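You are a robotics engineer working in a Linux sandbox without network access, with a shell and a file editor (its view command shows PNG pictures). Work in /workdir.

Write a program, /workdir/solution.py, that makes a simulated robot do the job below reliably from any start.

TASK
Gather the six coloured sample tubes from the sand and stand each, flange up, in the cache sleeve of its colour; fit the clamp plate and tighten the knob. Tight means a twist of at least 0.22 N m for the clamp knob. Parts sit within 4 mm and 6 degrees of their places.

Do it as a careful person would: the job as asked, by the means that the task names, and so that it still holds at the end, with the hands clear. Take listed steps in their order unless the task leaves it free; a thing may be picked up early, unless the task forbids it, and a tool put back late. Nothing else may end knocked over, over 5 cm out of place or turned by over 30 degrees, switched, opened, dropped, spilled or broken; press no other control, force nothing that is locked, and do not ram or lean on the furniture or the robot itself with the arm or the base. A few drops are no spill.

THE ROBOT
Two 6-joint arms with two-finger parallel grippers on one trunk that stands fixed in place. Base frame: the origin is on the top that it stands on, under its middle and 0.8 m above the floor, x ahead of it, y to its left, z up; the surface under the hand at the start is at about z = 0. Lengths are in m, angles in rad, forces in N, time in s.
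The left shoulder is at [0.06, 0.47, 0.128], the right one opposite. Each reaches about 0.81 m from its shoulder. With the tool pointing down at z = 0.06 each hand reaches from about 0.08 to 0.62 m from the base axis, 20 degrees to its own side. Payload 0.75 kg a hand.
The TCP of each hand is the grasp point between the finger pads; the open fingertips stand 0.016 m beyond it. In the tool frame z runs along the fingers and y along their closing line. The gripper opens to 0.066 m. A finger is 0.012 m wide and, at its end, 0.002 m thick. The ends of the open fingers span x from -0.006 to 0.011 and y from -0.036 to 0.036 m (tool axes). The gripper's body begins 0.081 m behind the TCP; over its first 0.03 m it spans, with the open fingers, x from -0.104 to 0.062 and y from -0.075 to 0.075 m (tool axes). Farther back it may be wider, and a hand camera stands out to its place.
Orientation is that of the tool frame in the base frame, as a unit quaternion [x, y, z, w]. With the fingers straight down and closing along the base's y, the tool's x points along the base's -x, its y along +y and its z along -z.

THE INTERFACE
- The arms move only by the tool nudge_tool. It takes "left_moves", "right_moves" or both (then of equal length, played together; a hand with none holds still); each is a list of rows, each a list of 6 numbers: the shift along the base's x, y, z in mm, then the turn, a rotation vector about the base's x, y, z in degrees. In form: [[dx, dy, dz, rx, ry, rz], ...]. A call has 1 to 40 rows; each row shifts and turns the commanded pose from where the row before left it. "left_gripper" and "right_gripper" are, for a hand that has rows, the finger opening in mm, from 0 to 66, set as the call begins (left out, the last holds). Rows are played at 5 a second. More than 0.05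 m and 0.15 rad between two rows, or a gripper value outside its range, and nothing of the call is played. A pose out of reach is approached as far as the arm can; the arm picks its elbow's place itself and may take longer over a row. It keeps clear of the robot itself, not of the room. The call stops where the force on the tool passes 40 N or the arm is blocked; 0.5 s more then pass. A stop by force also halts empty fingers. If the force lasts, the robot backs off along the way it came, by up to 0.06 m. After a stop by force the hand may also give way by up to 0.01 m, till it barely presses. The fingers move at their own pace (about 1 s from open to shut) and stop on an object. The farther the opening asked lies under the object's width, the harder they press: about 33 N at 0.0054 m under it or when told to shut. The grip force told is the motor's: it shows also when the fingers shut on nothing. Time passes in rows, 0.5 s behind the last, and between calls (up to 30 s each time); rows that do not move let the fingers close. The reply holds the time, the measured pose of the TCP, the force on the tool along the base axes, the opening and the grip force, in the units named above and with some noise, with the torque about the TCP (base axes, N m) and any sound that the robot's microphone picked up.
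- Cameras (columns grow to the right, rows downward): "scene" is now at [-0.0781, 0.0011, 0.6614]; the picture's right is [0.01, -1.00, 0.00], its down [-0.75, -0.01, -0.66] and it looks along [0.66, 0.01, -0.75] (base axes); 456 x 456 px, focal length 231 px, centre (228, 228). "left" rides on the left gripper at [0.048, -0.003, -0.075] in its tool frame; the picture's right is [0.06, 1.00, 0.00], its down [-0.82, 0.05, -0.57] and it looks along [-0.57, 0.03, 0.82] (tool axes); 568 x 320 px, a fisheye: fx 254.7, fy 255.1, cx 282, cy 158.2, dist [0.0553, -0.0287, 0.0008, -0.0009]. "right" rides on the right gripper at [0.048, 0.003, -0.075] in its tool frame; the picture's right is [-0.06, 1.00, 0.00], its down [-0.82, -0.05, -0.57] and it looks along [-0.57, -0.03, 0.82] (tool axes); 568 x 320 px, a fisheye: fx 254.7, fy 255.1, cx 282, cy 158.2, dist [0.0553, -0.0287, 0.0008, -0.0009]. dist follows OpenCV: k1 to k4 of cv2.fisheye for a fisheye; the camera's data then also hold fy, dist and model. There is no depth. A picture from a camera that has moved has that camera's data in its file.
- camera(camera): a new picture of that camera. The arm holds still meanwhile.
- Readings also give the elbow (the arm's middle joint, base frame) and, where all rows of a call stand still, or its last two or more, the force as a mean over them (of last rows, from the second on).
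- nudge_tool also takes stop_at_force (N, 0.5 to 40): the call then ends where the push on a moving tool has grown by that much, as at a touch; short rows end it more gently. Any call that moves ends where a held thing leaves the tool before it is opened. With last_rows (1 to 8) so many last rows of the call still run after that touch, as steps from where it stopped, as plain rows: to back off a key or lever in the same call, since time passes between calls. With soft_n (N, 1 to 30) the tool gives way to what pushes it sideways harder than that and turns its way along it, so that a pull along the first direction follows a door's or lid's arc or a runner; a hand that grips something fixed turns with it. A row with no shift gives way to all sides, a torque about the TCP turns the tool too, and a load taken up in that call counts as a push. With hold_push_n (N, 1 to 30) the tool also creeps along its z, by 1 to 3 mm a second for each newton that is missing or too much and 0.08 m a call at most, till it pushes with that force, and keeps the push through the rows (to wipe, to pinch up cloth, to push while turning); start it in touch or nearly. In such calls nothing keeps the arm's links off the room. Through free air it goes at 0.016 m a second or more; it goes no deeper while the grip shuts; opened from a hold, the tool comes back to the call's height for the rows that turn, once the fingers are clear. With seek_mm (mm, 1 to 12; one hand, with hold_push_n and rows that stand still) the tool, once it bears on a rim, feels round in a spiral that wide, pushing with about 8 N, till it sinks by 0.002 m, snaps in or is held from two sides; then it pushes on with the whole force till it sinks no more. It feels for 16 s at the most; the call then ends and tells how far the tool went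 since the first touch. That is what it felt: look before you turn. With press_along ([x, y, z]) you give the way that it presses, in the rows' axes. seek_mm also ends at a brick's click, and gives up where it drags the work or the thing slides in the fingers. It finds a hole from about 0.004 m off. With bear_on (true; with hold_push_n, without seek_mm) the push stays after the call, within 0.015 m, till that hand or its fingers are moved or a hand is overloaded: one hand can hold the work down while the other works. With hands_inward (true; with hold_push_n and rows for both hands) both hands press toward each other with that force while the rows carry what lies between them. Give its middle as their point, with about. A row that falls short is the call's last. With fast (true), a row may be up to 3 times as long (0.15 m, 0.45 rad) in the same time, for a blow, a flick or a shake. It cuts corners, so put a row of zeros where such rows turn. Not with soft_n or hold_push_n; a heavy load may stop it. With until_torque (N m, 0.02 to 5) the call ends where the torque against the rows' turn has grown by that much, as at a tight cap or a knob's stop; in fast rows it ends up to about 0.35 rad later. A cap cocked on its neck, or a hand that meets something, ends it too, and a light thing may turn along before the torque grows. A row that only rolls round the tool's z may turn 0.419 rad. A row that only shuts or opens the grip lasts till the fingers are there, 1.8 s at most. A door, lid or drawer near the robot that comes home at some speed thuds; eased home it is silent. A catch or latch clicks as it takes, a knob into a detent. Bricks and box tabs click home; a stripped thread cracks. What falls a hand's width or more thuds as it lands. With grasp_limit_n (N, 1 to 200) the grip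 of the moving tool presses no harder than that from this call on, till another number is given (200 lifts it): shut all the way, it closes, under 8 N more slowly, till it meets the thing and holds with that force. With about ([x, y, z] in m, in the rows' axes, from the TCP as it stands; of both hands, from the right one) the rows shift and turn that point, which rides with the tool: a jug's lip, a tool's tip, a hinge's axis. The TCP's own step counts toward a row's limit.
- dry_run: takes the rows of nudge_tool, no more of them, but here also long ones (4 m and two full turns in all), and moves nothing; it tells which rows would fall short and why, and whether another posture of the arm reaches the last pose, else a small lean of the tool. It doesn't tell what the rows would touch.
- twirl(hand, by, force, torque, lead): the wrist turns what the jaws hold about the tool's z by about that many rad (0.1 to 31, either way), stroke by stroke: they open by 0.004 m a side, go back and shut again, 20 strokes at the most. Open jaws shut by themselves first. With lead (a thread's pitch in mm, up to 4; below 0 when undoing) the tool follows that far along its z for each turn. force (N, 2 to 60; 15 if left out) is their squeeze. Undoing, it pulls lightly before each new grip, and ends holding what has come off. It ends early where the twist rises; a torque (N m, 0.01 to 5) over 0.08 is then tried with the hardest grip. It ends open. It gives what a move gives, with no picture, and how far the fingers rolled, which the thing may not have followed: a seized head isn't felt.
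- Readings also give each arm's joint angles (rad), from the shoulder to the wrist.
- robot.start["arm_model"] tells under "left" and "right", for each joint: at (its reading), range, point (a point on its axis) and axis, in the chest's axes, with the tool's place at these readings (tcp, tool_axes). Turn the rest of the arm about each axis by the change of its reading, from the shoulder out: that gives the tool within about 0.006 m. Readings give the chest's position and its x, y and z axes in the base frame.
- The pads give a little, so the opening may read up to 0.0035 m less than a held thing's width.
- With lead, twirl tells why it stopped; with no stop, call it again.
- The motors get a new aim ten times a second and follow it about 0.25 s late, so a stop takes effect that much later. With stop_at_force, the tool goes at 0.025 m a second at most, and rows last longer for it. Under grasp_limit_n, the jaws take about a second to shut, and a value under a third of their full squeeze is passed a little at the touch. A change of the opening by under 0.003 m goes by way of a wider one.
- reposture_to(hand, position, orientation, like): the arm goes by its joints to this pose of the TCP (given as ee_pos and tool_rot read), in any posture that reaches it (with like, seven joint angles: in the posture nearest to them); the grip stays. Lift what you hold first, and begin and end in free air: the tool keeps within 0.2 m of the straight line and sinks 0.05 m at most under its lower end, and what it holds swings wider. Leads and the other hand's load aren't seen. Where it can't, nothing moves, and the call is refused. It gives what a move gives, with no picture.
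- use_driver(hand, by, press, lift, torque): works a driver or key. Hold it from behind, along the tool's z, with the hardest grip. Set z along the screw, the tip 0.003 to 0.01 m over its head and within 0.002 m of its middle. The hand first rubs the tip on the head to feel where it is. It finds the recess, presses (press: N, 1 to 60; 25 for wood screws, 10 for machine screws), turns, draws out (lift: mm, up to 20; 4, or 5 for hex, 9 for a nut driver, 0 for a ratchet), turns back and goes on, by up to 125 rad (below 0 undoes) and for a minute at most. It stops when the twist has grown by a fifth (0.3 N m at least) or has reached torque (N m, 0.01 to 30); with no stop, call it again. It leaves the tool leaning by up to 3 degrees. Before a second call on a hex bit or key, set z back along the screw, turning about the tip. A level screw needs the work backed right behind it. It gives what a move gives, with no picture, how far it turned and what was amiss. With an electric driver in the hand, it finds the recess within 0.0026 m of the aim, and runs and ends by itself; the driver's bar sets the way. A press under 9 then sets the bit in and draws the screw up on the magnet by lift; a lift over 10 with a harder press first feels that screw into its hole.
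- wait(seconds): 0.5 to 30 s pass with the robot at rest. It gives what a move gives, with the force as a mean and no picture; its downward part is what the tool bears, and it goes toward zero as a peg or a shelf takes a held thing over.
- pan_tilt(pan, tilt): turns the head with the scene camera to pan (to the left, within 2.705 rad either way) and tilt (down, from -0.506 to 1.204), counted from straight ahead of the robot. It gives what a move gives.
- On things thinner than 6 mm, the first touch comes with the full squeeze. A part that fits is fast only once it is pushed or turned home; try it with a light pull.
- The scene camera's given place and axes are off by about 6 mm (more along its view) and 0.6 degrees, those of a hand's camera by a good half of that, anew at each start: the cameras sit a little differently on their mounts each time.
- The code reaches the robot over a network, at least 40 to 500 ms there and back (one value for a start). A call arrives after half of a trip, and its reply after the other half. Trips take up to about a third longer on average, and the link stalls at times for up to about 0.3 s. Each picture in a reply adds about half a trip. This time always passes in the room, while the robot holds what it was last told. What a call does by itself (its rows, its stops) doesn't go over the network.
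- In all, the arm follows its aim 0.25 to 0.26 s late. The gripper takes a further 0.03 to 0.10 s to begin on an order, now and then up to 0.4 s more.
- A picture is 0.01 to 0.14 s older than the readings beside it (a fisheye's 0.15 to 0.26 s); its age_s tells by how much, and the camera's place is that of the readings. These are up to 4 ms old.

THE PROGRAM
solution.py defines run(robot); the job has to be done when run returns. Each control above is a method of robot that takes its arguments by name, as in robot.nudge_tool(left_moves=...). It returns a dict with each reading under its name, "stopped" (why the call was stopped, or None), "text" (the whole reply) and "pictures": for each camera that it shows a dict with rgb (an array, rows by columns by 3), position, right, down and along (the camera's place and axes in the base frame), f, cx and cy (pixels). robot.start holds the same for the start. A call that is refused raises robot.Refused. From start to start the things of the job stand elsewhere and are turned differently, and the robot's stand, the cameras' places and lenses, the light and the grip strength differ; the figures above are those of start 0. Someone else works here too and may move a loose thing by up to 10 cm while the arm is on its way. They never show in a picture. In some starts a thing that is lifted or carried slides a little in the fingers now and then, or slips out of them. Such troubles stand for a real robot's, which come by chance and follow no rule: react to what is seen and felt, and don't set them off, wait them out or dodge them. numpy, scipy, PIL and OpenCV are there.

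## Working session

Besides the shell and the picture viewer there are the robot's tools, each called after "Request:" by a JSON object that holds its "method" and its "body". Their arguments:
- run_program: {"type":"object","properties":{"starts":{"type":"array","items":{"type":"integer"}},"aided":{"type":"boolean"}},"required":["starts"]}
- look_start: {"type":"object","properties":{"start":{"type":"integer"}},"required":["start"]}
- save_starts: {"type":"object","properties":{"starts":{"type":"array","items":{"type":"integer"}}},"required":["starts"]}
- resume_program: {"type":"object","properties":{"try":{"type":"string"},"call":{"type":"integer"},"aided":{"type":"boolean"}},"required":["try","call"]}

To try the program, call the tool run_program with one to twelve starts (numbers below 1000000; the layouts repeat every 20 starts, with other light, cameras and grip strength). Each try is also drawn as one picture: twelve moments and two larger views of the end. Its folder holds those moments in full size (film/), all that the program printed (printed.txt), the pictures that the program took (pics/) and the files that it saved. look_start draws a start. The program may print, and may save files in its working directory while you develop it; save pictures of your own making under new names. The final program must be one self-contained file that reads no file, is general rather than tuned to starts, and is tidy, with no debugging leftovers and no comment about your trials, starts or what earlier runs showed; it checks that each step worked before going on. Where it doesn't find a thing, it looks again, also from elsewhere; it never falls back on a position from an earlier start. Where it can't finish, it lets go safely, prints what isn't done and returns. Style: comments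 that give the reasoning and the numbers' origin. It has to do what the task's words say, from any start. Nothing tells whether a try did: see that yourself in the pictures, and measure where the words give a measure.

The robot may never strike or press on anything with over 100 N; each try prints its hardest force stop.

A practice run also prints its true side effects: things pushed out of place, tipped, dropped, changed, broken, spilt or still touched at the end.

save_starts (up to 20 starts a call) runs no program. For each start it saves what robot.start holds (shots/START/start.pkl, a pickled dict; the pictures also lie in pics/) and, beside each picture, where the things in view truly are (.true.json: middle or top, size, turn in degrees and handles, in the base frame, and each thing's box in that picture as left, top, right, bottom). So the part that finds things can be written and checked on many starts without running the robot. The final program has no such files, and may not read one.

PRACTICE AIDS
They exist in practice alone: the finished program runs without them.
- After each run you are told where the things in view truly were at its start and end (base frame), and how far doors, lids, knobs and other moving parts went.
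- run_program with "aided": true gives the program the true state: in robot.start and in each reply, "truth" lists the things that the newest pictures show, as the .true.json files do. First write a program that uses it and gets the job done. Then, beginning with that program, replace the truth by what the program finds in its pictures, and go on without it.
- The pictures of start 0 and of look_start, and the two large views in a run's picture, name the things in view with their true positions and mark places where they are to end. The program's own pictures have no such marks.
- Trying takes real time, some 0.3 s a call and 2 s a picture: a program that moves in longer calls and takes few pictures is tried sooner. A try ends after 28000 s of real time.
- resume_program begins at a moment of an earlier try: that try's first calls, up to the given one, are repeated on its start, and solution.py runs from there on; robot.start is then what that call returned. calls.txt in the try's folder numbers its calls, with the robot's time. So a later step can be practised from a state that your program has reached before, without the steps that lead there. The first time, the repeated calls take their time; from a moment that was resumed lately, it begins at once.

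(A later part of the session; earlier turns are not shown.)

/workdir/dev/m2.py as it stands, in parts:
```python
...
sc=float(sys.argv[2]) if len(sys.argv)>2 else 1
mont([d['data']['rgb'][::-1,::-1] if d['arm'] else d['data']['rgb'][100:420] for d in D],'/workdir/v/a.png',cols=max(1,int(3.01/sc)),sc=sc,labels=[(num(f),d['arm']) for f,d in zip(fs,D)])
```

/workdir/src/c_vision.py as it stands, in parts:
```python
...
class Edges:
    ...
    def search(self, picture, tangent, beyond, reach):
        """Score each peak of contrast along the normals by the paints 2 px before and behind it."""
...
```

Request:
{"method": "run_program", "body": {"starts": [60,61,62,63,64,65,66,67,68,69,70,71]}}

```text
start 60: the program ran to its end; ended at 1493 s after 619 calls; force stops 0; side effects: none; picture: runs/029_start60/film.png
truly, at the start (base frame, m): red sample tube middle [0.262, -0.039, 0.016], turned 0.0 degrees; yellow sample tube middle [0.464, -0.33, 0.016], turned 72.0 degrees; green sample tube middle [0.28, 0.184, 0.016], turned -168.0 degrees; blue sample tube middle [0.419, -0.215, 0.016], turned 84.0 degrees; orange sample tube middle [0.369, -0.079, 0.016], turned 36.0 degrees; purple sample tube middle [0.456, 0.32, 0.016], turned -66.0 degrees; clamp plate middle [0.459, 0.182, 0.054], turned -90.0 degrees; clamp knob middle [0.377, 0.102, 0.042], turned -90.0 degrees; crust crumb middle [0.316, 0.143, 0.004], turned -83.0 degrees; crust crumb middle [0.334, -0.152, 0.004], turned 28.0 degrees; crust crumb middle [0.338, 0.157, 0.004], turned -90.0 degrees; crust crumb middle [0.304, -0.079, 0.004], turned 0.0 degrees; crust crumb middle [0.255, 0.152, 0.003], turned -69.0 degrees; crust crumb middle [0.377, -0.16, 0.003], turned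 70.0 degrees; crust crumb middle [0.353, 0.21, 0.004], turned -29.0 degrees; crust crumb middle [0.251, 0.197, 0.004], turned -1.0 degrees
truly, at the end (base frame, m): red sample tube middle [0.398, 0.014, 0.127], turned 82.0 degrees; yellow sample tube middle [0.486, -0.042, 0.127], turned -162.0 degrees; green sample tube middle [0.517, 0.007, 0.127], turned -1.0 degrees; blue sample tube middle [0.49, 0.06, 0.127], turned 4.0 degrees; orange sample tube middle [0.427, -0.041, 0.128], turned 175.0 degrees; purple sample tube middle [0.43, 0.063, 0.127], turned 3.0 degrees; clamp plate middle [0.458, 0.009, 0.235], turned -112.0 degrees; clamp knob middle [0.458, 0.01, 0.257], turned 173.0 degrees; tube cap middle [0.284, -0.548, 0.195], turned -80.0 degrees; near front castor brake middle [0.346, 0.486, 0.115], turned to -0.0 degrees (shut 0.0, open 22.0); tube cap middle [0.284, -0.614, 0.195], turned -105.0 degrees; pebble middle [0.267, 0.393, 0.004], turned -64.0 degrees; near front castor fork middle [0.399, 0.525, 0.117], turned to 0.0 degrees (shut 0.0, open 360.0); pebble middle [0.289, 0.407, 0.008], turned -62.0 degrees; sample tube middle [0.284, -0.548, 0.103], turned -80.0 degrees; pebble middle [0.27, 0.427, 0.006], turned -56.0 degrees
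truly, parts that move: near front castor brake turns from 0 (shut) to 22 (open) degrees: -0 at the start, -0 to -0 on the way, -0 at the end; near front castor fork turns from 0 (shut) to 360 (open) degrees: 0 at the start, 0 to 0 on the way, 0 at the end; near front castor wheel turns from 0 (shut) to 360 (open) degrees: -0 at the start, -0 to -0 on the way, -0 at the end
Done: the tubes stand in their sleeves, the plate is on, the knob took about 0.36 N m.

start 61: the program ran to its end; ended at 1460 s after 524 calls; force stops 0; side effects: none; picture: runs/029_start61/film.png
truly, at the start (base frame, m): red sample tube middle [0.212, -0.089, 0.016], turned 0.0 degrees; yellow sample tube middle [0.414, -0.38, 0.016], turned 72.0 degrees; green sample tube middle [0.23, 0.134, 0.016], turned -168.0 degrees; blue sample tube middle [0.369, -0.265, 0.016], turned 84.0 degrees; orange sample tube middle [0.319, -0.129, 0.016], turned 36.0 degrees; purple sample tube middle [0.406, 0.27, 0.016], turned -66.0 degrees; clamp plate middle [0.409, 0.132, 0.054], turned -90.0 degrees; clamp knob middle [0.327, 0.052, 0.042], turned -90.0 degrees; crust crumb middle [0.303, 0.16, 0.004], turned -29.0 degrees; crust crumb middle [0.284, -0.202, 0.004], turned 28.0 degrees; crust crumb middle [0.327, -0.21, 0.003], turned 70.0 degrees; crust crumb middle [0.259, 0.182, 0.004], turned 4.0 degrees; crust crumb middle [0.254, -0.129, 0.004], turned 0.0 degrees; crust crumb middle [0.288, 0.107, 0.004], turned -90.0 degrees; crust crumb middle [0.272, 0.22, 0.003], turned 74.0 degrees; crust crumb middle [0.303, 0.233, 0.002], turned 10.0 degrees
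truly, at the end (base frame, m): red sample tube middle [0.349, -0.039, 0.127], turned 71.0 degrees; yellow sample tube middle [0.433, -0.101, 0.127], turned 178.0 degrees; blue sample tube middle [0.446, 0.001, 0.127], turned -31.0 degrees; orange sample tube middle [0.373, -0.094, 0.128], turned 168.0 degrees; purple sample tube middle [0.385, 0.009, 0.127], turned -6.0 degrees; clamp plate middle [0.409, -0.047, 0.235], turned -137.0 degrees; clamp knob middle [0.409, -0.046, 0.257], turned -158.0 degrees; near front castor brake middle [0.296, 0.436, 0.115], turned to -0.0 degrees (shut 0.0, open 22.0); near front castor fork middle [0.349, 0.475, 0.117], turned to 0.0 degrees (shut 0.0, open 360.0); near front castor wheel middle [0.324, 0.456, 0.06], turned to -0.0 degrees (shut 0.0, open 360.0); tube cap middle [0.234, -0.598, 0.195], turned -80.0 degrees; speckled stone middle [0.279, 0.381, 0.017], turned -60.0 degrees; pebble middle [0.239, 0.357, 0.008], turned -62.0 degrees; pebble middle [0.217, 0.343, 0.004], turned -64.0 degrees; pebble middle [0.22, 0.377, 0.006], turned -56.0 degrees; pebble middle [0.356, 0.397, 0.011], turned -53.0 degrees
truly, parts that move: near front castor brake turns from 0 (shut) to 22 (open) degrees: -0 at the start, -0 to -0 on the way, -0 at the end; near front castor fork turns from 0 (shut) to 360 (open) degrees: 0 at the start, 0 to 0 on the way, 0 at the end; near front castor wheel turns from 0 (shut) to 360 (open) degrees: -0 at the start, -0 to -0 on the way, -0 at the end
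Done: the tubes stand in their sleeves, the plate is on, the knob took about 0.37 N m.

start 62: the program ran to its end; ended at 1398 s after 547 calls; force stops 0; side effects: none; picture: runs/029_start62/film.png
truly, at the start (base frame, m): red sample tube middle [0.262, -0.089, 0.016], turned 0.0 degrees; yellow sample tube middle [0.464, -0.38, 0.016], turned 72.0 degrees; green sample tube middle [0.28, 0.134, 0.016], turned -168.0 degrees; blue sample tube middle [0.419, -0.265, 0.016], turned 84.0 degrees; orange sample tube middle [0.369, -0.129, 0.016], turned 36.0 degrees; purple sample tube middle [0.456, 0.27, 0.016], turned -66.0 degrees; clamp plate middle [0.459, 0.132, 0.054], turned -90.0 degrees; clamp knob middle [0.377, 0.052, 0.042], turned -90.0 degrees; crust crumb middle [0.338, 0.107, 0.004], turned -90.0 degrees; crust crumb middle [0.316, 0.093, 0.004], turned -83.0 degrees; crust crumb middle [0.353, 0.16, 0.004], turned -29.0 degrees; crust crumb middle [0.309, 0.182, 0.004], turned 4.0 degrees; crust crumb middle [0.255, 0.102, 0.003], turned -69.0 degrees; crust crumb middle [0.251, 0.147, 0.004], turned -1.0 degrees; sample cache middle [0.45, 0.021, 0.134], turned -90.0 degrees; crust crumb middle [0.322, 0.22, 0.003], turned 74.0 degrees
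truly, at the end (base frame, m): red sample tube middle [0.397, -0.039, 0.127], turned 66.0 degrees; yellow sample tube middle [0.482, -0.097, 0.127], turned 140.0 degrees; green sample tube middle [0.516, -0.049, 0.127], turned 10.0 degrees; blue sample tube middle [0.49, 0.006, 0.127], turned 20.0 degrees; orange sample tube middle [0.424, -0.093, 0.128], turned 160.0 degrees; purple sample tube middle [0.431, 0.01, 0.127], turned 18.0 degrees; clamp plate middle [0.457, -0.044, 0.235], turned -158.0 degrees; clamp knob middle [0.457, -0.043, 0.257], turned 149.0 degrees; near front castor brake middle [0.346, 0.436, 0.115], turned to -0.0 degrees (shut 0.0, open 22.0); near front castor fork middle [0.399, 0.475, 0.117], turned to 0.0 degrees (shut 0.0, open 360.0); tube cap middle [0.284, -0.598, 0.195], turned -80.0 degrees; pebble middle [0.267, 0.343, 0.004], turned -64.0 degrees; pebble middle [0.289, 0.357, 0.008], turned -62.0 degrees; near front castor wheel middle [0.374, 0.456, 0.06], turned to -0.0 degrees (shut 0.0, open 360.0); pebble middle [0.27, 0.377, 0.006], turned -56.0 degrees; speckled stone middle [0.329, 0.381, 0.017], turned -60.0 degrees
truly, parts that move: near front castor brake turns from 0 (shut) to 22 (open) degrees: -0 at the start, -0 to -0 on the way, -0 at the end; near front castor fork turns from 0 (shut) to 360 (open) degrees: 0 at the start, 0 to 0 on the way, 0 at the end; near front castor wheel turns from 0 (shut) to 360 (open) degrees: -0 at the start, -0 to -0 on the way, -0 at the end
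Done: the tubes stand in their sleeves, the plate is on, the knob took about 0.31 N m.

start 63: the program ran to its end; ended at 1712 s after 633 calls; force stops 0; side effects: none; picture: runs/029_start63/film.png
truly, at the start (base frame, m): red sample tube middle [0.262, -0.039, 0.016], turned 0.0 degrees; yellow sample tube middle [0.464, -0.33, 0.016], turned 72.0 degrees; green sample tube middle [0.28, 0.184, 0.016], turned -168.0 degrees; blue sample tube middle [0.419, -0.215, 0.016], turned 84.0 degrees; orange sample tube middle [0.369, -0.079, 0.016], turned 36.0 degrees; purple sample tube middle [0.456, 0.32, 0.016], turned -66.0 degrees; clamp plate middle [0.459, 0.182, 0.054], turned -90.0 degrees; clamp knob middle [0.377, 0.102, 0.042], turned -90.0 degrees; crust crumb middle [0.307, -0.035, 0.004], turned -38.0 degrees; sample cache middle [0.449, 0.071, 0.134], turned -90.0 degrees; crust crumb middle [0.304, -0.079, 0.004], turned 0.0 degrees; crust crumb middle [0.316, 0.143, 0.004], turned -83.0 degrees; crust crumb middle [0.338, 0.157, 0.004], turned -90.0 degrees; crust crumb middle [0.353, 0.211, 0.004], turned -29.0 degrees; crust crumb middle [0.309, 0.233, 0.004], turned 4.0 degrees; crust crumb middle [0.255, 0.152, 0.003], turned -69.0 degrees
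truly, at the end (base frame, m): red sample tube middle [0.394, 0.01, 0.127], turned 72.0 degrees; yellow sample tube middle [0.477, -0.053, 0.127], turned -170.0 degrees; orange sample tube middle [0.416, -0.046, 0.128], turned 176.0 degrees; purple sample tube middle [0.431, 0.058, 0.127], turned -33.0 degrees; clamp plate middle [0.453, 0.002, 0.235], turned -134.0 degrees; clamp knob middle [0.454, 0.002, 0.257], turned 175.0 degrees; tube cap middle [0.284, -0.548, 0.195], turned -80.0 degrees; near front castor brake middle [0.346, 0.486, 0.115], turned to -0.0 degrees (shut 0.0, open 22.0); tube cap middle [0.284, -0.614, 0.195], turned -105.0 degrees; near front castor fork middle [0.399, 0.525, 0.117], turned to 0.0 degrees (shut 0.0, open 360.0); pebble middle [0.267, 0.393, 0.004], turned -64.0 degrees; pebble middle [0.289, 0.408, 0.008], turned -62.0 degrees; pebble middle [0.27, 0.427, 0.006], turned -56.0 degrees; speckled stone middle [0.329, 0.431, 0.017], turned -60.0 degrees; sample tube middle [0.284, -0.548, 0.103], turned -80.0 degrees; near front castor wheel middle [0.374, 0.506, 0.06], turned to -0.0 degrees (shut 0.0, open 360.0)
truly, parts that move: near front castor brake turns from 0 (shut) to 22 (open) degrees: -0 at the start, -0 to -0 on the way, -0 at the end; near front castor fork turns from 0 (shut) to 360 (open) degrees: 0 at the start, 0 to 0 on the way, 0 at the end; near front castor wheel turns from 0 (shut) to 360 (open) degrees: -0 at the start, -0 to -0 on the way, -0 at the end
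Done: the tubes stand in their sleeves, the plate is on, the knob took about 0.35 N m.

start 64: the program ran to its end; ended at 1373 s after 530 calls; force stops 0; side effects: none; picture: runs/029_start64/film.png
truly, at the start (base frame, m): red sample tube middle [0.212, -0.089, 0.016], turned 0.0 degrees; yellow sample tube middle [0.414, -0.38, 0.016], turned 72.0 degrees; green sample tube middle [0.23, 0.134, 0.016], turned -168.0 degrees; blue sample tube middle [0.369, -0.265, 0.016], turned 84.0 degrees; orange sample tube middle [0.319, -0.129, 0.016], turned 36.0 degrees; purple sample tube middle [0.406, 0.27, 0.016], turned -66.0 degrees; clamp plate middle [0.409, 0.132, 0.054], turned -90.0 degrees; clamp knob middle [0.327, 0.052, 0.042], turned -90.0 degrees; sample cache middle [0.4, 0.021, 0.134], turned -90.0 degrees; crust crumb middle [0.339, 0.112, 0.003], turned 42.0 degrees; crust crumb middle [0.303, 0.16, 0.004], turned -29.0 degrees; crust crumb middle [0.288, 0.107, 0.004], turned -90.0 degrees; crust crumb middle [0.266, 0.093, 0.004], turned -83.0 degrees; crust crumb middle [0.254, -0.129, 0.004], turned 0.0 degrees; crust crumb middle [0.311, -0.194, 0.003], turned -60.0 degrees; crust crumb middle [0.257, -0.085, 0.004], turned -38.0 degrees
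truly, at the end (base frame, m): red sample tube middle [0.347, -0.039, 0.127], turned 69.0 degrees; yellow sample tube middle [0.429, -0.102, 0.127], turned -171.0 degrees; blue sample tube middle [0.442, -0.001, 0.127], turned -33.0 degrees; orange sample tube middle [0.37, -0.095, 0.128], turned 174.0 degrees; purple sample tube middle [0.383, 0.008, 0.127], turned 43.0 degrees; clamp plate middle [0.406, -0.048, 0.235], turned -128.0 degrees; clamp knob middle [0.406, -0.048, 0.257], turned 130.0 degrees; near front castor brake middle [0.296, 0.436, 0.115], turned to -0.0 degrees (shut 0.0, open 22.0); near front castor fork middle [0.349, 0.475, 0.117], turned to 0.0 degrees (shut 0.0, open 360.0); near front castor wheel middle [0.324, 0.456, 0.06], turned to -0.0 degrees (shut 0.0, open 360.0); tube cap middle [0.234, -0.598, 0.195], turned -80.0 degrees; speckled stone middle [0.279, 0.381, 0.017], turned -60.0 degrees; pebble middle [0.239, 0.357, 0.008], turned -62.0 degrees; pebble middle [0.217, 0.343, 0.004], turned -64.0 degrees; pebble middle [0.22, 0.377, 0.006], turned -56.0 degrees; pebble middle [0.344, 0.372, 0.007], turned -56.0 degrees
truly, parts that move: near front castor brake turns from 0 (shut) to 22 (open) degrees: -0 at the start, -0 to -0 on the way, -0 at the end; near front castor fork turns from 0 (shut) to 360 (open) degrees: 0 at the start, 0 to 0 on the way, 0 at the end; near front castor wheel turns from 0 (shut) to 360 (open) degrees: -0 at the start, -0 to -0 on the way, -0 at the end
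Done: the tubes stand in their sleeves, the plate is on, the knob took about 0.39 N m.

start 65: the program ran to its end; ended at 1408 s after 544 calls; force stops 0; side effects: none; picture: runs/029_start65/film.png
truly, at the start (base frame, m): red sample tube middle [0.262, -0.089, 0.016], turned 0.0 degrees; yellow sample tube middle [0.464, -0.38, 0.016], turned 72.0 degrees; green sample tube middle [0.28, 0.134, 0.016], turned -168.0 degrees; blue sample tube middle [0.419, -0.265, 0.016], turned 84.0 degrees; orange sample tube middle [0.369, -0.129, 0.016], turned 36.0 degrees; purple sample tube middle [0.456, 0.27, 0.016], turned -66.0 degrees; clamp plate middle [0.459, 0.132, 0.054], turned -90.0 degrees; clamp knob middle [0.377, 0.052, 0.042], turned -90.0 degrees; crust crumb middle [0.304, -0.129, 0.004], turned 0.0 degrees; crust crumb middle [0.334, -0.202, 0.004], turned 28.0 degrees; crust crumb middle [0.307, -0.085, 0.004], turned -38.0 degrees; crust crumb middle [0.269, -0.213, 0.004], turned -37.0 degrees; crust crumb middle [0.377, -0.21, 0.003], turned 70.0 degrees; crust crumb middle [0.314, -0.238, 0.003], turned 82.0 degrees; crust crumb middle [0.304, -0.253, 0.003], turned 88.0 degrees; crust crumb middle [0.255, -0.241, 0.004], turned -71.0 degrees
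truly, at the end (base frame, m): red sample tube middle [0.397, -0.041, 0.127], turned 60.0 degrees; yellow sample tube middle [0.476, -0.107, 0.127], turned -154.0 degrees; blue sample tube middle [0.493, -0.005, 0.127], turned -18.0 degrees; orange sample tube middle [0.416, -0.098, 0.128], turned 157.0 degrees; purple sample tube middle [0.433, 0.005, 0.127], turned -13.0 degrees; clamp plate middle [0.455, -0.051, 0.235], turned -134.0 degrees; clamp knob middle [0.455, -0.051, 0.257], turned 133.0 degrees; near front castor brake middle [0.346, 0.436, 0.115], turned to -0.0 degrees (shut 0.0, open 22.0); near front castor fork middle [0.399, 0.475, 0.117], turned to 0.0 degrees (shut 0.0, open 360.0); tube cap middle [0.284, -0.598, 0.195], turned -80.0 degrees; near front castor wheel middle [0.374, 0.456, 0.06], turned to -0.0 degrees (shut 0.0, open 360.0); pebble middle [0.267, 0.343, 0.004], turned -64.0 degrees; pebble middle [0.289, 0.357, 0.008], turned -62.0 degrees; speckled stone middle [0.329, 0.381, 0.017], turned -60.0 degrees; pebble middle [0.27, 0.377, 0.006], turned -56.0 degrees; gravel stone middle [0.269, 0.425, 0.007], turned -7.0 degrees
truly, parts that move: near front castor brake turns from 0 (shut) to 22 (open) degrees: -0 at the start, -0 to -0 on the way, -0 at the end; near front castor fork turns from 0 (shut) to 360 (open) degrees: 0 at the start, 0 to 0 on the way, 0 at the end; near front castor wheel turns from 0 (shut) to 360 (open) degrees: -0 at the start, -0 to -0 on the way, -0 at the end
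Done: the tubes stand in their sleeves, the plate is on, the knob took about 0.42 N m.

start 66: the program ran to its end; ended at 1491 s after 607 calls; force stops 0; side effects: none; picture: runs/029_start66/film.png
truly, at the start (base frame, m): red sample tube middle [0.262, -0.039, 0.016], turned 0.0 degrees; yellow sample tube middle [0.464, -0.33, 0.016], turned 72.0 degrees; green sample tube middle [0.28, 0.184, 0.016], turned -168.0 degrees; blue sample tube middle [0.419, -0.215, 0.016], turned 84.0 degrees; orange sample tube middle [0.369, -0.079, 0.016], turned 36.0 degrees; purple sample tube middle [0.456, 0.32, 0.016], turned -66.0 degrees; clamp plate middle [0.459, 0.182, 0.054], turned -90.0 degrees; clamp knob middle [0.377, 0.102, 0.042], turned -90.0 degrees; crust crumb middle [0.309, 0.232, 0.004], turned 4.0 degrees; crust crumb middle [0.251, 0.197, 0.004], turned -1.0 degrees; crust crumb middle [0.338, 0.157, 0.004], turned -90.0 degrees; crust crumb middle [0.316, 0.143, 0.004], turned -83.0 degrees; crust crumb middle [0.255, 0.152, 0.003], turned -69.0 degrees; crust crumb middle [0.322, 0.27, 0.003], turned 74.0 degrees; crust crumb middle [0.304, -0.079, 0.004], turned 0.0 degrees; crust crumb middle [0.307, -0.035, 0.004], turned -38.0 degrees
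truly, at the end (base frame, m): red sample tube middle [0.398, 0.01, 0.127], turned 78.0 degrees; yellow sample tube middle [0.481, -0.053, 0.127], turned -170.0 degrees; blue sample tube middle [0.492, 0.05, 0.127], turned -8.0 degrees; orange sample tube middle [0.421, -0.045, 0.128], turned 78.0 degrees; purple sample tube middle [0.433, 0.057, 0.127], turned -27.0 degrees; clamp plate middle [0.457, 0.002, 0.235], turned -137.0 degrees; clamp knob middle [0.457, 0.002, 0.257], turned 178.0 degrees; tube cap middle [0.284, -0.548, 0.195], turned -80.0 degrees; near front castor brake middle [0.346, 0.486, 0.115], turned to -0.0 degrees (shut 0.0, open 22.0); tube cap middle [0.284, -0.614, 0.195], turned -105.0 degrees; near front castor fork middle [0.399, 0.525, 0.117], turned to 0.0 degrees (shut 0.0, open 360.0); pebble middle [0.267, 0.393, 0.004], turned -64.0 degrees; pebble middle [0.289, 0.407, 0.008], turned -62.0 degrees; sample tube middle [0.284, -0.548, 0.103], turned -80.0 degrees; pebble middle [0.27, 0.427, 0.006], turned -56.0 degrees; speckled stone middle [0.329, 0.431, 0.017], turned -60.0 degrees
truly, parts that move: near front castor brake turns from 0 (shut) to 22 (open) degrees: -0 at the start, -0 to -0 on the way, -0 at the end; near front castor fork turns from 0 (shut) to 360 (open) degrees: 0 at the start, 0 to 0 on the way, 0 at the end; near front castor wheel turns from 0 (shut) to 360 (open) degrees: -0 at the start, -0 to -0 on the way, -0 at the end
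Done: the tubes stand in their sleeves, the plate is on, the knob took about 0.46 N m.

start 67: the program ran to its end; ended at 1473 s after 535 calls; force stops 0; side effects: none; picture: runs/029_start67/film.png
truly, at the start (base frame, m): red sample tube middle [0.212, -0.089, 0.016], turned 0.0 degrees; yellow sample tube middle [0.414, -0.38, 0.016], turned 72.0 degrees; green sample tube middle [0.23, 0.134, 0.016], turned -168.0 degrees; blue sample tube middle [0.369, -0.265, 0.016], turned 84.0 degrees; orange sample tube middle [0.319, -0.129, 0.016], turned 36.0 degrees; purple sample tube middle [0.406, 0.27, 0.016], turned -66.0 degrees; clamp plate middle [0.409, 0.132, 0.054], turned -90.0 degrees; clamp knob middle [0.327, 0.052, 0.042], turned -90.0 degrees; sample cache middle [0.399, 0.021, 0.134], turned -90.0 degrees; crust crumb middle [0.303, 0.161, 0.004], turned -29.0 degrees; crust crumb middle [0.339, 0.113, 0.003], turned 42.0 degrees; crust crumb middle [0.288, 0.107, 0.004], turned -90.0 degrees; crust crumb middle [0.259, 0.183, 0.004], turned 4.0 degrees; crust crumb middle [0.272, 0.22, 0.003], turned 74.0 degrees; crust crumb middle [0.266, 0.093, 0.004], turned -83.0 degrees; crust crumb middle [0.303, 0.233, 0.002], turned 10.0 degrees
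truly, at the end (base frame, m): red sample tube middle [0.345, -0.042, 0.127], turned 70.0 degrees; yellow sample tube middle [0.426, -0.108, 0.127], turned 148.0 degrees; blue sample tube middle [0.441, -0.006, 0.127], turned -19.0 degrees; orange sample tube middle [0.365, -0.098, 0.128], turned 161.0 degrees; purple sample tube middle [0.383, 0.003, 0.127], turned -26.0 degrees; clamp plate middle [0.404, -0.052, 0.235], turned -130.0 degrees; clamp knob middle [0.404, -0.052, 0.257], turned 133.0 degrees; near front castor brake middle [0.296, 0.436, 0.115], turned to -0.0 degrees (shut 0.0, open 22.0); near front castor fork middle [0.349, 0.475, 0.117], turned to 0.0 degrees (shut 0.0, open 360.0); near front castor wheel middle [0.324, 0.456, 0.06], turned to -0.0 degrees (shut 0.0, open 360.0); tube cap middle [0.234, -0.598, 0.195], turned -80.0 degrees; speckled stone middle [0.279, 0.381, 0.017], turned -60.0 degrees; pebble middle [0.239, 0.358, 0.008], turned -62.0 degrees; pebble middle [0.217, 0.343, 0.004], turned -64.0 degrees; pebble middle [0.22, 0.377, 0.006], turned -56.0 degrees; crust crumb middle [0.255, -0.253, 0.003], turned 88.0 degrees
truly, parts that move: near front castor brake turns from 0 (shut) to 22 (open) degrees: -0 at the start, -0 to -0 on the way, -0 at the end; near front castor fork turns from 0 (shut) to 360 (open) degrees: 0 at the start, 0 to 0 on the way, 0 at the end; near front castor wheel turns from 0 (shut) to 360 (open) degrees: -0 at the start, -0 to -0 on the way, -0 at the end
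Done: the tubes stand in their sleeves, the plate is on, the knob took about 0.38 N m.

start 68: the program ran to its end; ended at 1662 s after 559 calls; force stops 0; side effects: none; picture: runs/029_start68/film.png
truly, at the start (base frame, m): red sample tube middle [0.262, -0.089, 0.016], turned 0.0 degrees; yellow sample tube middle [0.464, -0.38, 0.016], turned 72.0 degrees; green sample tube middle [0.28, 0.134, 0.016], turned -168.0 degrees; blue sample tube middle [0.419, -0.265, 0.016], turned 84.0 degrees; orange sample tube middle [0.369, -0.129, 0.016], turned 36.0 degrees; purple sample tube middle [0.456, 0.27, 0.016], turned -66.0 degrees; clamp plate middle [0.459, 0.132, 0.054], turned -90.0 degrees; clamp knob middle [0.377, 0.052, 0.042], turned -90.0 degrees; crust crumb middle [0.338, 0.107, 0.004], turned -90.0 degrees; crust crumb middle [0.316, 0.093, 0.004], turned -83.0 degrees; crust crumb middle [0.353, 0.16, 0.004], turned -29.0 degrees; crust crumb middle [0.309, 0.182, 0.004], turned 4.0 degrees; crust crumb middle [0.389, 0.112, 0.003], turned 42.0 degrees; crust crumb middle [0.255, 0.102, 0.003], turned -69.0 degrees; crust crumb middle [0.251, 0.147, 0.004], turned -1.0 degrees; crust crumb middle [0.322, 0.22, 0.003], turned 74.0 degrees
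truly, at the end (base frame, m): red sample tube middle [0.398, -0.036, 0.127], turned 79.0 degrees; yellow sample tube middle [0.485, -0.092, 0.127], turned -178.0 degrees; green sample tube middle [0.517, -0.043, 0.127], turned 8.0 degrees; blue sample tube middle [0.49, 0.01, 0.127], turned -112.0 degrees; orange sample tube middle [0.425, -0.091, 0.128], turned 165.0 degrees; purple sample tube middle [0.429, 0.013, 0.127], turned 8.0 degrees; clamp plate middle [0.458, -0.041, 0.235], turned -153.0 degrees; clamp knob middle [0.457, -0.04, 0.257], turned 146.0 degrees; near front castor brake middle [0.346, 0.436, 0.115], turned to -0.0 degrees (shut 0.0, open 22.0); near front castor fork middle [0.399, 0.475, 0.117], turned to 0.0 degrees (shut 0.0, open 360.0); tube cap middle [0.284, -0.598, 0.195], turned -80.0 degrees; near front castor wheel middle [0.374, 0.456, 0.06], turned to -0.0 degrees (shut 0.0, open 360.0); pebble middle [0.267, 0.343, 0.004], turned -64.0 degrees; pebble middle [0.289, 0.357, 0.008], turned -62.0 degrees; speckled stone middle [0.329, 0.381, 0.017], turned -60.0 degrees; pebble middle [0.27, 0.377, 0.006], turned -56.0 degrees
truly, parts that move: near front castor brake turns from 0 (shut) to 22 (open) degrees: -0 at the start, -0 to -0 on the way, -0 at the end; near front castor fork turns from 0 (shut) to 360 (open) degrees: 0 at the start, 0 to 0 on the way, 0 at the end; near front castor wheel turns from 0 (shut) to 360 (open) degrees: -0 at the start, -0 to -0 on the way, -0 at the end
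Trouble: the blue slipped out of the fingers.
Done: the tubes stand in their sleeves, the plate is on, the knob took about 0.53 N m.

start 69: the program ran to its end; ended at 1380 s after 534 calls; force stops 0; side effects: none; picture: runs/029_start69/film.png
truly, at the start (base frame, m): red sample tube middle [0.212, -0.089, 0.016], turned 0.0 degrees; yellow sample tube middle [0.414, -0.38, 0.016], turned 72.0 degrees; green sample tube middle [0.23, 0.134, 0.016], turned -168.0 degrees; blue sample tube middle [0.369, -0.265, 0.016], turned 84.0 degrees; orange sample tube middle [0.319, -0.129, 0.016], turned 36.0 degrees; purple sample tube middle [0.406, 0.27, 0.016], turned -66.0 degrees; clamp plate middle [0.409, 0.132, 0.054], turned -90.0 degrees; clamp knob middle [0.327, 0.052, 0.042], turned -90.0 degrees; sample cache middle [0.4, 0.021, 0.134], turned -90.0 degrees; crust crumb middle [0.303, 0.16, 0.004], turned -29.0 degrees; crust crumb middle [0.339, 0.112, 0.003], turned 42.0 degrees; crust crumb middle [0.288, 0.107, 0.004], turned -90.0 degrees; pebble middle [0.378, -0.128, 0.003], turned -115.0 degrees; crust crumb middle [0.259, 0.182, 0.004], turned 4.0 degrees; crust crumb middle [0.266, 0.093, 0.004], turned -83.0 degrees; crust crumb middle [0.257, -0.085, 0.004], turned -38.0 degrees
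truly, at the end (base frame, m): red sample tube middle [0.348, -0.044, 0.127], turned 55.0 degrees; yellow sample tube middle [0.42, -0.119, 0.127], turned 136.0 degrees; green sample tube middle [0.462, -0.079, 0.127], turned -15.0 degrees; blue sample tube middle [0.448, -0.02, 0.127], turned -69.0 degrees; orange sample tube middle [0.362, -0.103, 0.128], turned 159.0 degrees; purple sample tube middle [0.391, -0.004, 0.127], turned 34.0 degrees; clamp plate middle [0.405, -0.062, 0.235], turned -136.0 degrees; clamp knob middle [0.405, -0.062, 0.257], turned -169.0 degrees; near front castor brake middle [0.296, 0.436, 0.115], turned to -0.0 degrees (shut 0.0, open 22.0); near front castor fork middle [0.349, 0.475, 0.117], turned to 0.0 degrees (shut 0.0, open 360.0); near front castor wheel middle [0.324, 0.456, 0.06], turned to -0.0 degrees (shut 0.0, open 360.0); tube cap middle [0.234, -0.598, 0.195], turned -80.0 degrees; speckled stone middle [0.279, 0.381, 0.017], turned -60.0 degrees; pebble middle [0.239, 0.357, 0.008], turned -62.0 degrees; pebble middle [0.217, 0.343, 0.004], turned -64.0 degrees; pebble middle [0.22, 0.377, 0.006], turned -56.0 degrees
truly, parts that move: near front castor brake turns from 0 (shut) to 22 (open) degrees: -0 at the start, -0 to -0 on the way, -0 at the end; near front castor fork turns from 0 (shut) to 360 (open) degrees: 0 at the start, 0 to 0 on the way, 0 at the end; near front castor wheel turns from 0 (shut) to 360 (open) degrees: -0 at the start, -0 to -0 on the way, -0 at the end
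Trouble: the yellow slipped out of the fingers.
Done: the tubes stand in their sleeves, the plate is on, the knob took about 0.47 N m.

start 70: the program ran to its end; ended at 1658 s after 635 calls; force stops 0; side effects: none; picture: runs/029_start70/film.png
truly, at the start (base frame, m): red sample tube middle [0.262, -0.089, 0.016], turned 0.0 degrees; yellow sample tube middle [0.464, -0.38, 0.016], turned 72.0 degrees; green sample tube middle [0.28, 0.134, 0.016], turned -168.0 degrees; blue sample tube middle [0.419, -0.265, 0.016], turned 84.0 degrees; orange sample tube middle [0.369, -0.129, 0.016], turned 36.0 degrees; purple sample tube middle [0.456, 0.27, 0.016], turned -66.0 degrees; clamp plate middle [0.459, 0.132, 0.054], turned -90.0 degrees; clamp knob middle [0.377, 0.052, 0.042], turned -90.0 degrees; crust crumb middle [0.251, 0.147, 0.004], turned -1.0 degrees; crust crumb middle [0.304, -0.129, 0.004], turned 0.0 degrees; crust crumb middle [0.307, -0.085, 0.004], turned -38.0 degrees; crust crumb middle [0.338, 0.107, 0.004], turned -90.0 degrees; crust crumb middle [0.309, 0.182, 0.004], turned 4.0 degrees; crust crumb middle [0.269, -0.213, 0.004], turned -37.0 degrees; crust crumb middle [0.334, -0.202, 0.004], turned 28.0 degrees; crust crumb middle [0.322, 0.22, 0.003], turned 74.0 degrees
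truly, at the end (base frame, m): red sample tube middle [0.395, -0.039, 0.127], turned -37.0 degrees; yellow sample tube middle [0.477, -0.102, 0.127], turned -140.0 degrees; green sample tube middle [0.513, -0.053, 0.127], turned 5.0 degrees; blue sample tube middle [0.49, 0.001, 0.127], turned -27.0 degrees; orange sample tube middle [0.418, -0.094, 0.128], turned 157.0 degrees; purple sample tube middle [0.43, 0.008, 0.127], turned -11.0 degrees; clamp plate middle [0.454, -0.047, 0.235], turned -132.0 degrees; clamp knob middle [0.454, -0.046, 0.257], turned 159.0 degrees; near front castor brake middle [0.346, 0.436, 0.115], turned to -0.0 degrees (shut 0.0, open 22.0); near front castor fork middle [0.399, 0.475, 0.117], turned to 0.0 degrees (shut 0.0, open 360.0); tube cap middle [0.284, -0.598, 0.195], turned -80.0 degrees; near front castor wheel middle [0.374, 0.456, 0.06], turned to -0.0 degrees (shut 0.0, open 360.0); pebble middle [0.289, 0.357, 0.008], turned -62.0 degrees; speckled stone middle [0.329, 0.381, 0.017], turned -60.0 degrees; pebble middle [0.27, 0.377, 0.006], turned -56.0 degrees; crust crumb middle [0.255, -0.241, 0.004], turned -71.0 degrees
truly, parts that move: near front castor brake turns from 0 (shut) to 22 (open) degrees: -0 at the start, -0 to -0 on the way, -0 at the end; near front castor fork turns from 0 (shut) to 360 (open) degrees: 0 at the start, 0 to 0 on the way, 0 at the end; near front castor wheel turns from 0 (shut) to 360 (open) degrees: -0 at the start, -0 to -0 on the way, -0 at the end
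Trouble: the red slipped out of the fingers.
Trouble: the plate slipped out of the fingers.
Done: the tubes stand in their sleeves, the plate is on, the knob took about 0.36 N m.

start 71: the program ran to its end; ended at 3430 s after 1093 calls; force stops 0; side effects: none; picture: runs/029_start71/film.png
truly, at the start (base frame, m): red sample tube middle [0.262, -0.089, 0.016], turned 0.0 degrees; yellow sample tube middle [0.464, -0.38, 0.016], turned 72.0 degrees; green sample tube middle [0.28, 0.134, 0.016], turned -168.0 degrees; blue sample tube middle [0.419, -0.265, 0.016], turned 84.0 degrees; orange sample tube middle [0.369, -0.129, 0.016], turned 36.0 degrees; purple sample tube middle [0.456, 0.27, 0.016], turned -66.0 degrees; clamp plate middle [0.459, 0.132, 0.054], turned -90.0 degrees; clamp knob middle [0.377, 0.052, 0.042], turned -90.0 degrees; crust crumb middle [0.338, 0.107, 0.004], turned -90.0 degrees; crust crumb middle [0.304, -0.129, 0.004], turned 0.0 degrees; crust crumb middle [0.353, 0.16, 0.004], turned -29.0 degrees; crust crumb middle [0.316, 0.093, 0.004], turned -83.0 degrees; crust crumb middle [0.309, 0.182, 0.004], turned 4.0 degrees; crust crumb middle [0.334, -0.202, 0.004], turned 28.0 degrees; crust crumb middle [0.307, -0.085, 0.004], turned -38.0 degrees; crust crumb middle [0.251, 0.147, 0.004], turned -1.0 degrees
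truly, at the end (base frame, m): red sample tube middle [0.427, -0.046, 0.127], turned 73.0 degrees; yellow sample tube middle [0.462, -0.143, 0.127], turned 168.0 degrees; green sample tube middle [0.517, -0.125, 0.127], turned -29.0 degrees; blue sample tube middle [0.528, -0.065, 0.127], turned -67.0 degrees; orange sample tube middle [0.415, -0.105, 0.128], turned 124.0 degrees; purple sample tube middle [0.482, -0.027, 0.127], turned -48.0 degrees; clamp plate middle [0.471, -0.085, 0.235], turned 179.0 degrees; clamp knob middle [0.472, -0.086, 0.257], turned 116.0 degrees; near front castor brake middle [0.346, 0.436, 0.115], turned to -0.0 degrees (shut 0.0, open 22.0); near front castor fork middle [0.399, 0.475, 0.117], turned to 0.0 degrees (shut 0.0, open 360.0); tube cap middle [0.284, -0.598, 0.195], turned -80.0 degrees; pebble middle [0.267, 0.343, 0.004], turned -64.0 degrees; pebble middle [0.289, 0.357, 0.008], turned -62.0 degrees; pebble middle [0.27, 0.377, 0.006], turned -56.0 degrees; near front castor wheel middle [0.374, 0.456, 0.06], turned to -0.0 degrees (shut 0.0, open 360.0); speckled stone middle [0.329, 0.381, 0.017], turned -60.0 degrees
truly, parts that move: near front castor brake turns from 0 (shut) to 22 (open) degrees: -0 at the start, -0 to -0 on the way, -0 at the end; near front castor fork turns from 0 (shut) to 360 (open) degrees: 0 at the start, 0 to 0 on the way, 0 at the end; near front castor wheel turns from 0 (shut) to 360 (open) degrees: -0 at the start, -0 to -0 on the way, -0 at the end
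Trouble: the yellow is not seen in its place.
Trouble: the knob is not seen on the stud.
Trouble: the knob is not where it was.
Trouble: the knob is not where it was.
Trouble: the knob is not where it was.
Trouble: the knob is not where it was.
Trouble: the knob is not where it was.
Trouble: no hand can take the knob.
Trouble: the knob is not where it was.
Trouble: the knob is not where it was.
Trouble: no hand can take the knob.
Trouble: the knob is not where it was.
Trouble: the knob is not where it was.
Trouble: the knob is not where it was.
Trouble: the knob is not where it was.
Trouble: the knob is not where it was.
Trouble: the knob is not where it was.
Trouble: the knob is not where it was.
Trouble: the knob is not where it was.
Trouble: the knob is not where it was.
Trouble: the knob is not where it was.
Not done: the knob is not in its place; the knob is not tight.
```

View /workdir/runs/029_start71/film.png

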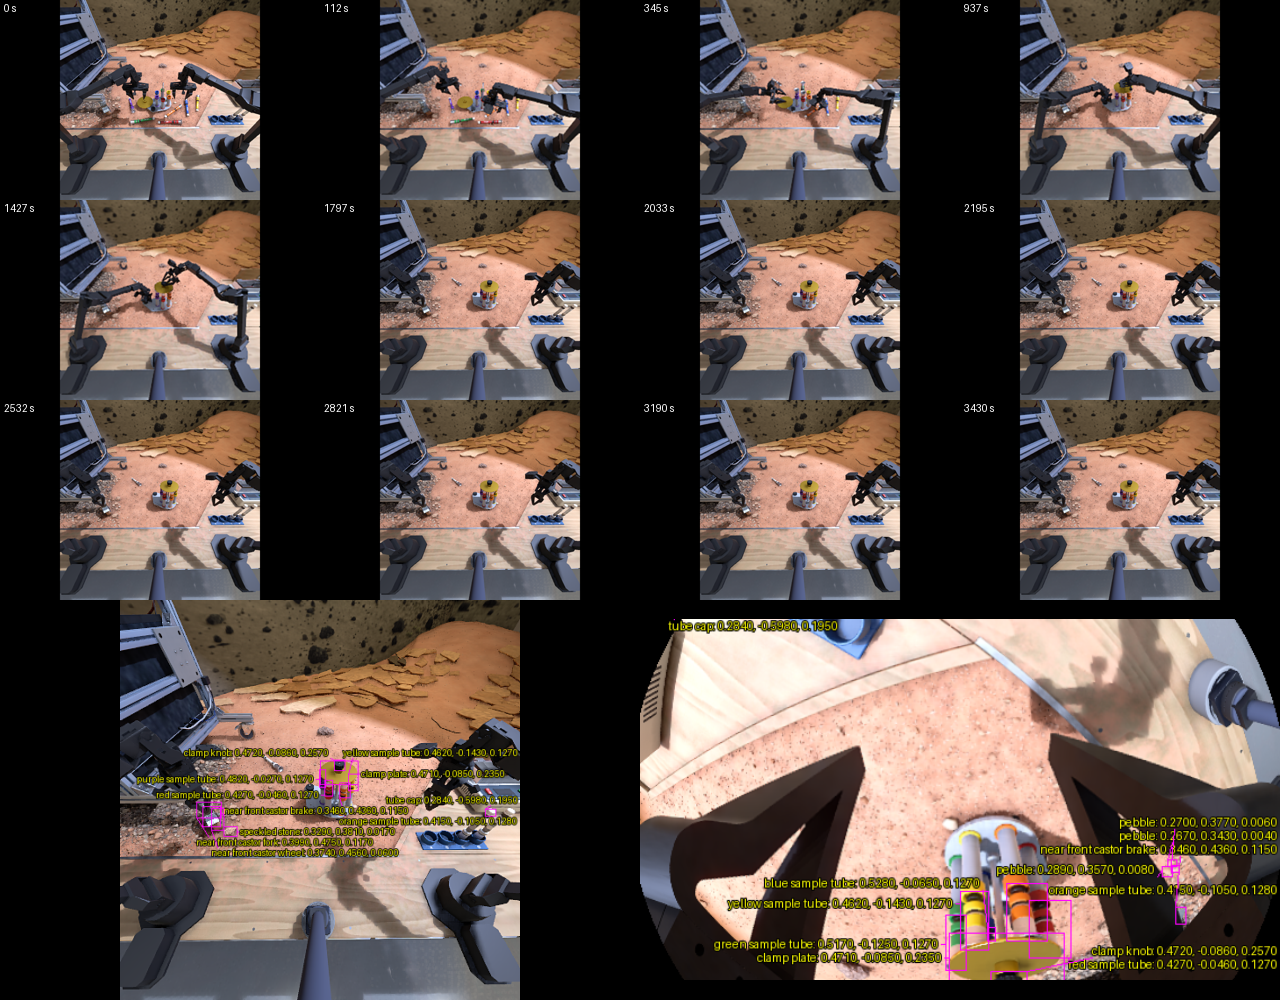

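```bash
cd /workdir && ls runs/029_start71 && ls runs/029_start71/pics | wc -l && ls runs/029_start71/pics | head -5 && sed -n '500,506p' runs/029_start71/calls.txt | cut -c1-220; grep -n camera runs/029_start71/calls.txt | awk -F: '$1>330 && $1<640' | cut -c1-60 | tr '\n' ';' | cut -c1-2500
```

```text
calls.txt
film
film.png
pics
printed.txt
solution.py
710
000_left.json
000_left.png
000_right.json
000_right.png
000_scene.json
500 1363.0 s nudge_tool
501 1365.7 s nudge_tool
502 1368.5 s nudge_tool
503 1371.3 s nudge_tool
504 1374.1 s nudge_tool
505 1376.8 s nudge_tool
506 1379.6 s nudge_tool
334:334 907.5 s camera;341:341 928.0 s camera;348:348 948.0 s camera;355:355 968.7 s camera;362:362 989.0 s camera;369:369 1009.4 s camera;376:376 1029.4 s camera;383:383 1049.2 s camera;390:390 1069.8 s camera;397:397 1090.2 s camera;404:404 1110.3 s camera;411:411 1130.2 s camera;419:419 1152.3 s camera;444:444 1218.6 s camera;469:469 1284.1 s camera;495:495 1352.2 s camera;523:523 1424.6 s camera;550:550 1495.3 s camera;566:566 1533.2 s camera;567:567 1533.9 s camera;574:574 1553.7 s camera;576:576 1558.5 s camera;578:578 1563.6 s camera;580:580 1572.8 s camera;582:582 1582.2 s camera;586:586 1595.2 s camera;588:588 1599.9 s camera;590:590 1605.9 s camera;592:592 1614.7 s camera;594:594 1620.3 s camera;596:596 1627.1 s camera;598:598 1634.4 s camera;601:601 1647.0 s camera;603:603 1653.4 s camera;605:605 1662.1 s camera;607:607 1668.5 s camera;610:610 1678.6 s camera;612:612 1685.4 s camera;614:614 1690.1 s camera;616:616 1697.0 s camera;620:620 1714.4 s camera;622:622 1719.2 s camera;624:624 1728.7 s camera;626:626 1736.1 s camera;628:628 1742.6 s camera;630:630 1751.3 s camera;634:634 1766.6 s camera;636:636 1771.2 s camera;638:638 1777.3 s camera;
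```

```bash
cd /workdir && ls runs/029_start71/pics | grep png | sed -n '95,125p' | tr '\n' ' '; ls runs/029_start71/film; python - <<'E'
import json,glob
f=sorted(glob.glob('/workdir/runs/029_start71/pics/*.json'))[60]
print(f, open(f).read()[:600])
E
```

```text
1128_right.png 1130_right.png 1134_scene.png 1136_right.png 1138_right.png 1140_right.png 1142_left.png 1144_left.png 1146_left.png 1148_left.png 1150_left.png 119_right.png 124_right.png 126_right.png 128_right.png 134_right.png 138_left.png 144_left.png 149_left.png 151_right.png 153_right.png 159_right.png 164_left.png 167_left.png 172_left.png 175_right.png 177_right.png 182_right.png 185_right.png 192_right.png 194_right.png 00_0s.png
01_112s.png
02_345s.png
03_937s.png
04_1427s.png
05_1797s.png
06_2033s.png
07_2195s.png
08_2532s.png
09_2821s.png
10_3190s.png
11_3430s.png
/workdir/runs/029_start71/pics/1058_left.json {"position": [0.4078, 0.3057, 0.1555], "right": [0.7991, 0.3294, 0.503], "down": [-0.2148, -0.6249, 0.7506], "along": [0.5616, -0.7078, -0.4286], "f": 254.7, "cx": 282.0, "cy": 158.2, "fy": 255.1, "dist": [0.0553, -0.0287, 0.0008, -0.0009], "model": "fisheye", "age_s": 0.22}
```

```bash
cd /workdir && python - <<'E'
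import glob, cv2, numpy as np, re
fs=sorted(glob.glob('/workdir/runs/029_start71/pics/*.png'), key=lambda f:int(re.search(r'/(\d+)_',f[-16:] if False else '/'+f.split('/')[-1]).group(1)))
n=[(int(f.split('/')[-1].split('_')[0]),f) for f in fs]
sel=[(i,f) for i,f in n if 405<=i<=585]
print([(i,f.split('_')[-1][:-4]) for i,f in sel])
ims=[]
for i,f in sel[:12]:
    im=cv2.imread(f); im=cv2.resize(im,(568,320)) if im.shape[0]!=320 else im
    cv2.putText(im,str(i),(10,25),0,0.8,(0,255,255),2); ims.append(im)
while len(ims)%3: ims.append(ims[0]*0)
cv2.imwrite('/workdir/v/a.png', np.vstack([np.hstack(ims[i:i+3]) for i in range(0,len(ims),3)]))
E
```

```text
[(411, 'right'), (418, 'right'), (425, 'right'), (433, 'right'), (440, 'right'), (447, 'right'), (455, 'right'), (462, 'right'), (470, 'right'), (496, 'right'), (522, 'right'), (549, 'right'), (578, 'right')]
```

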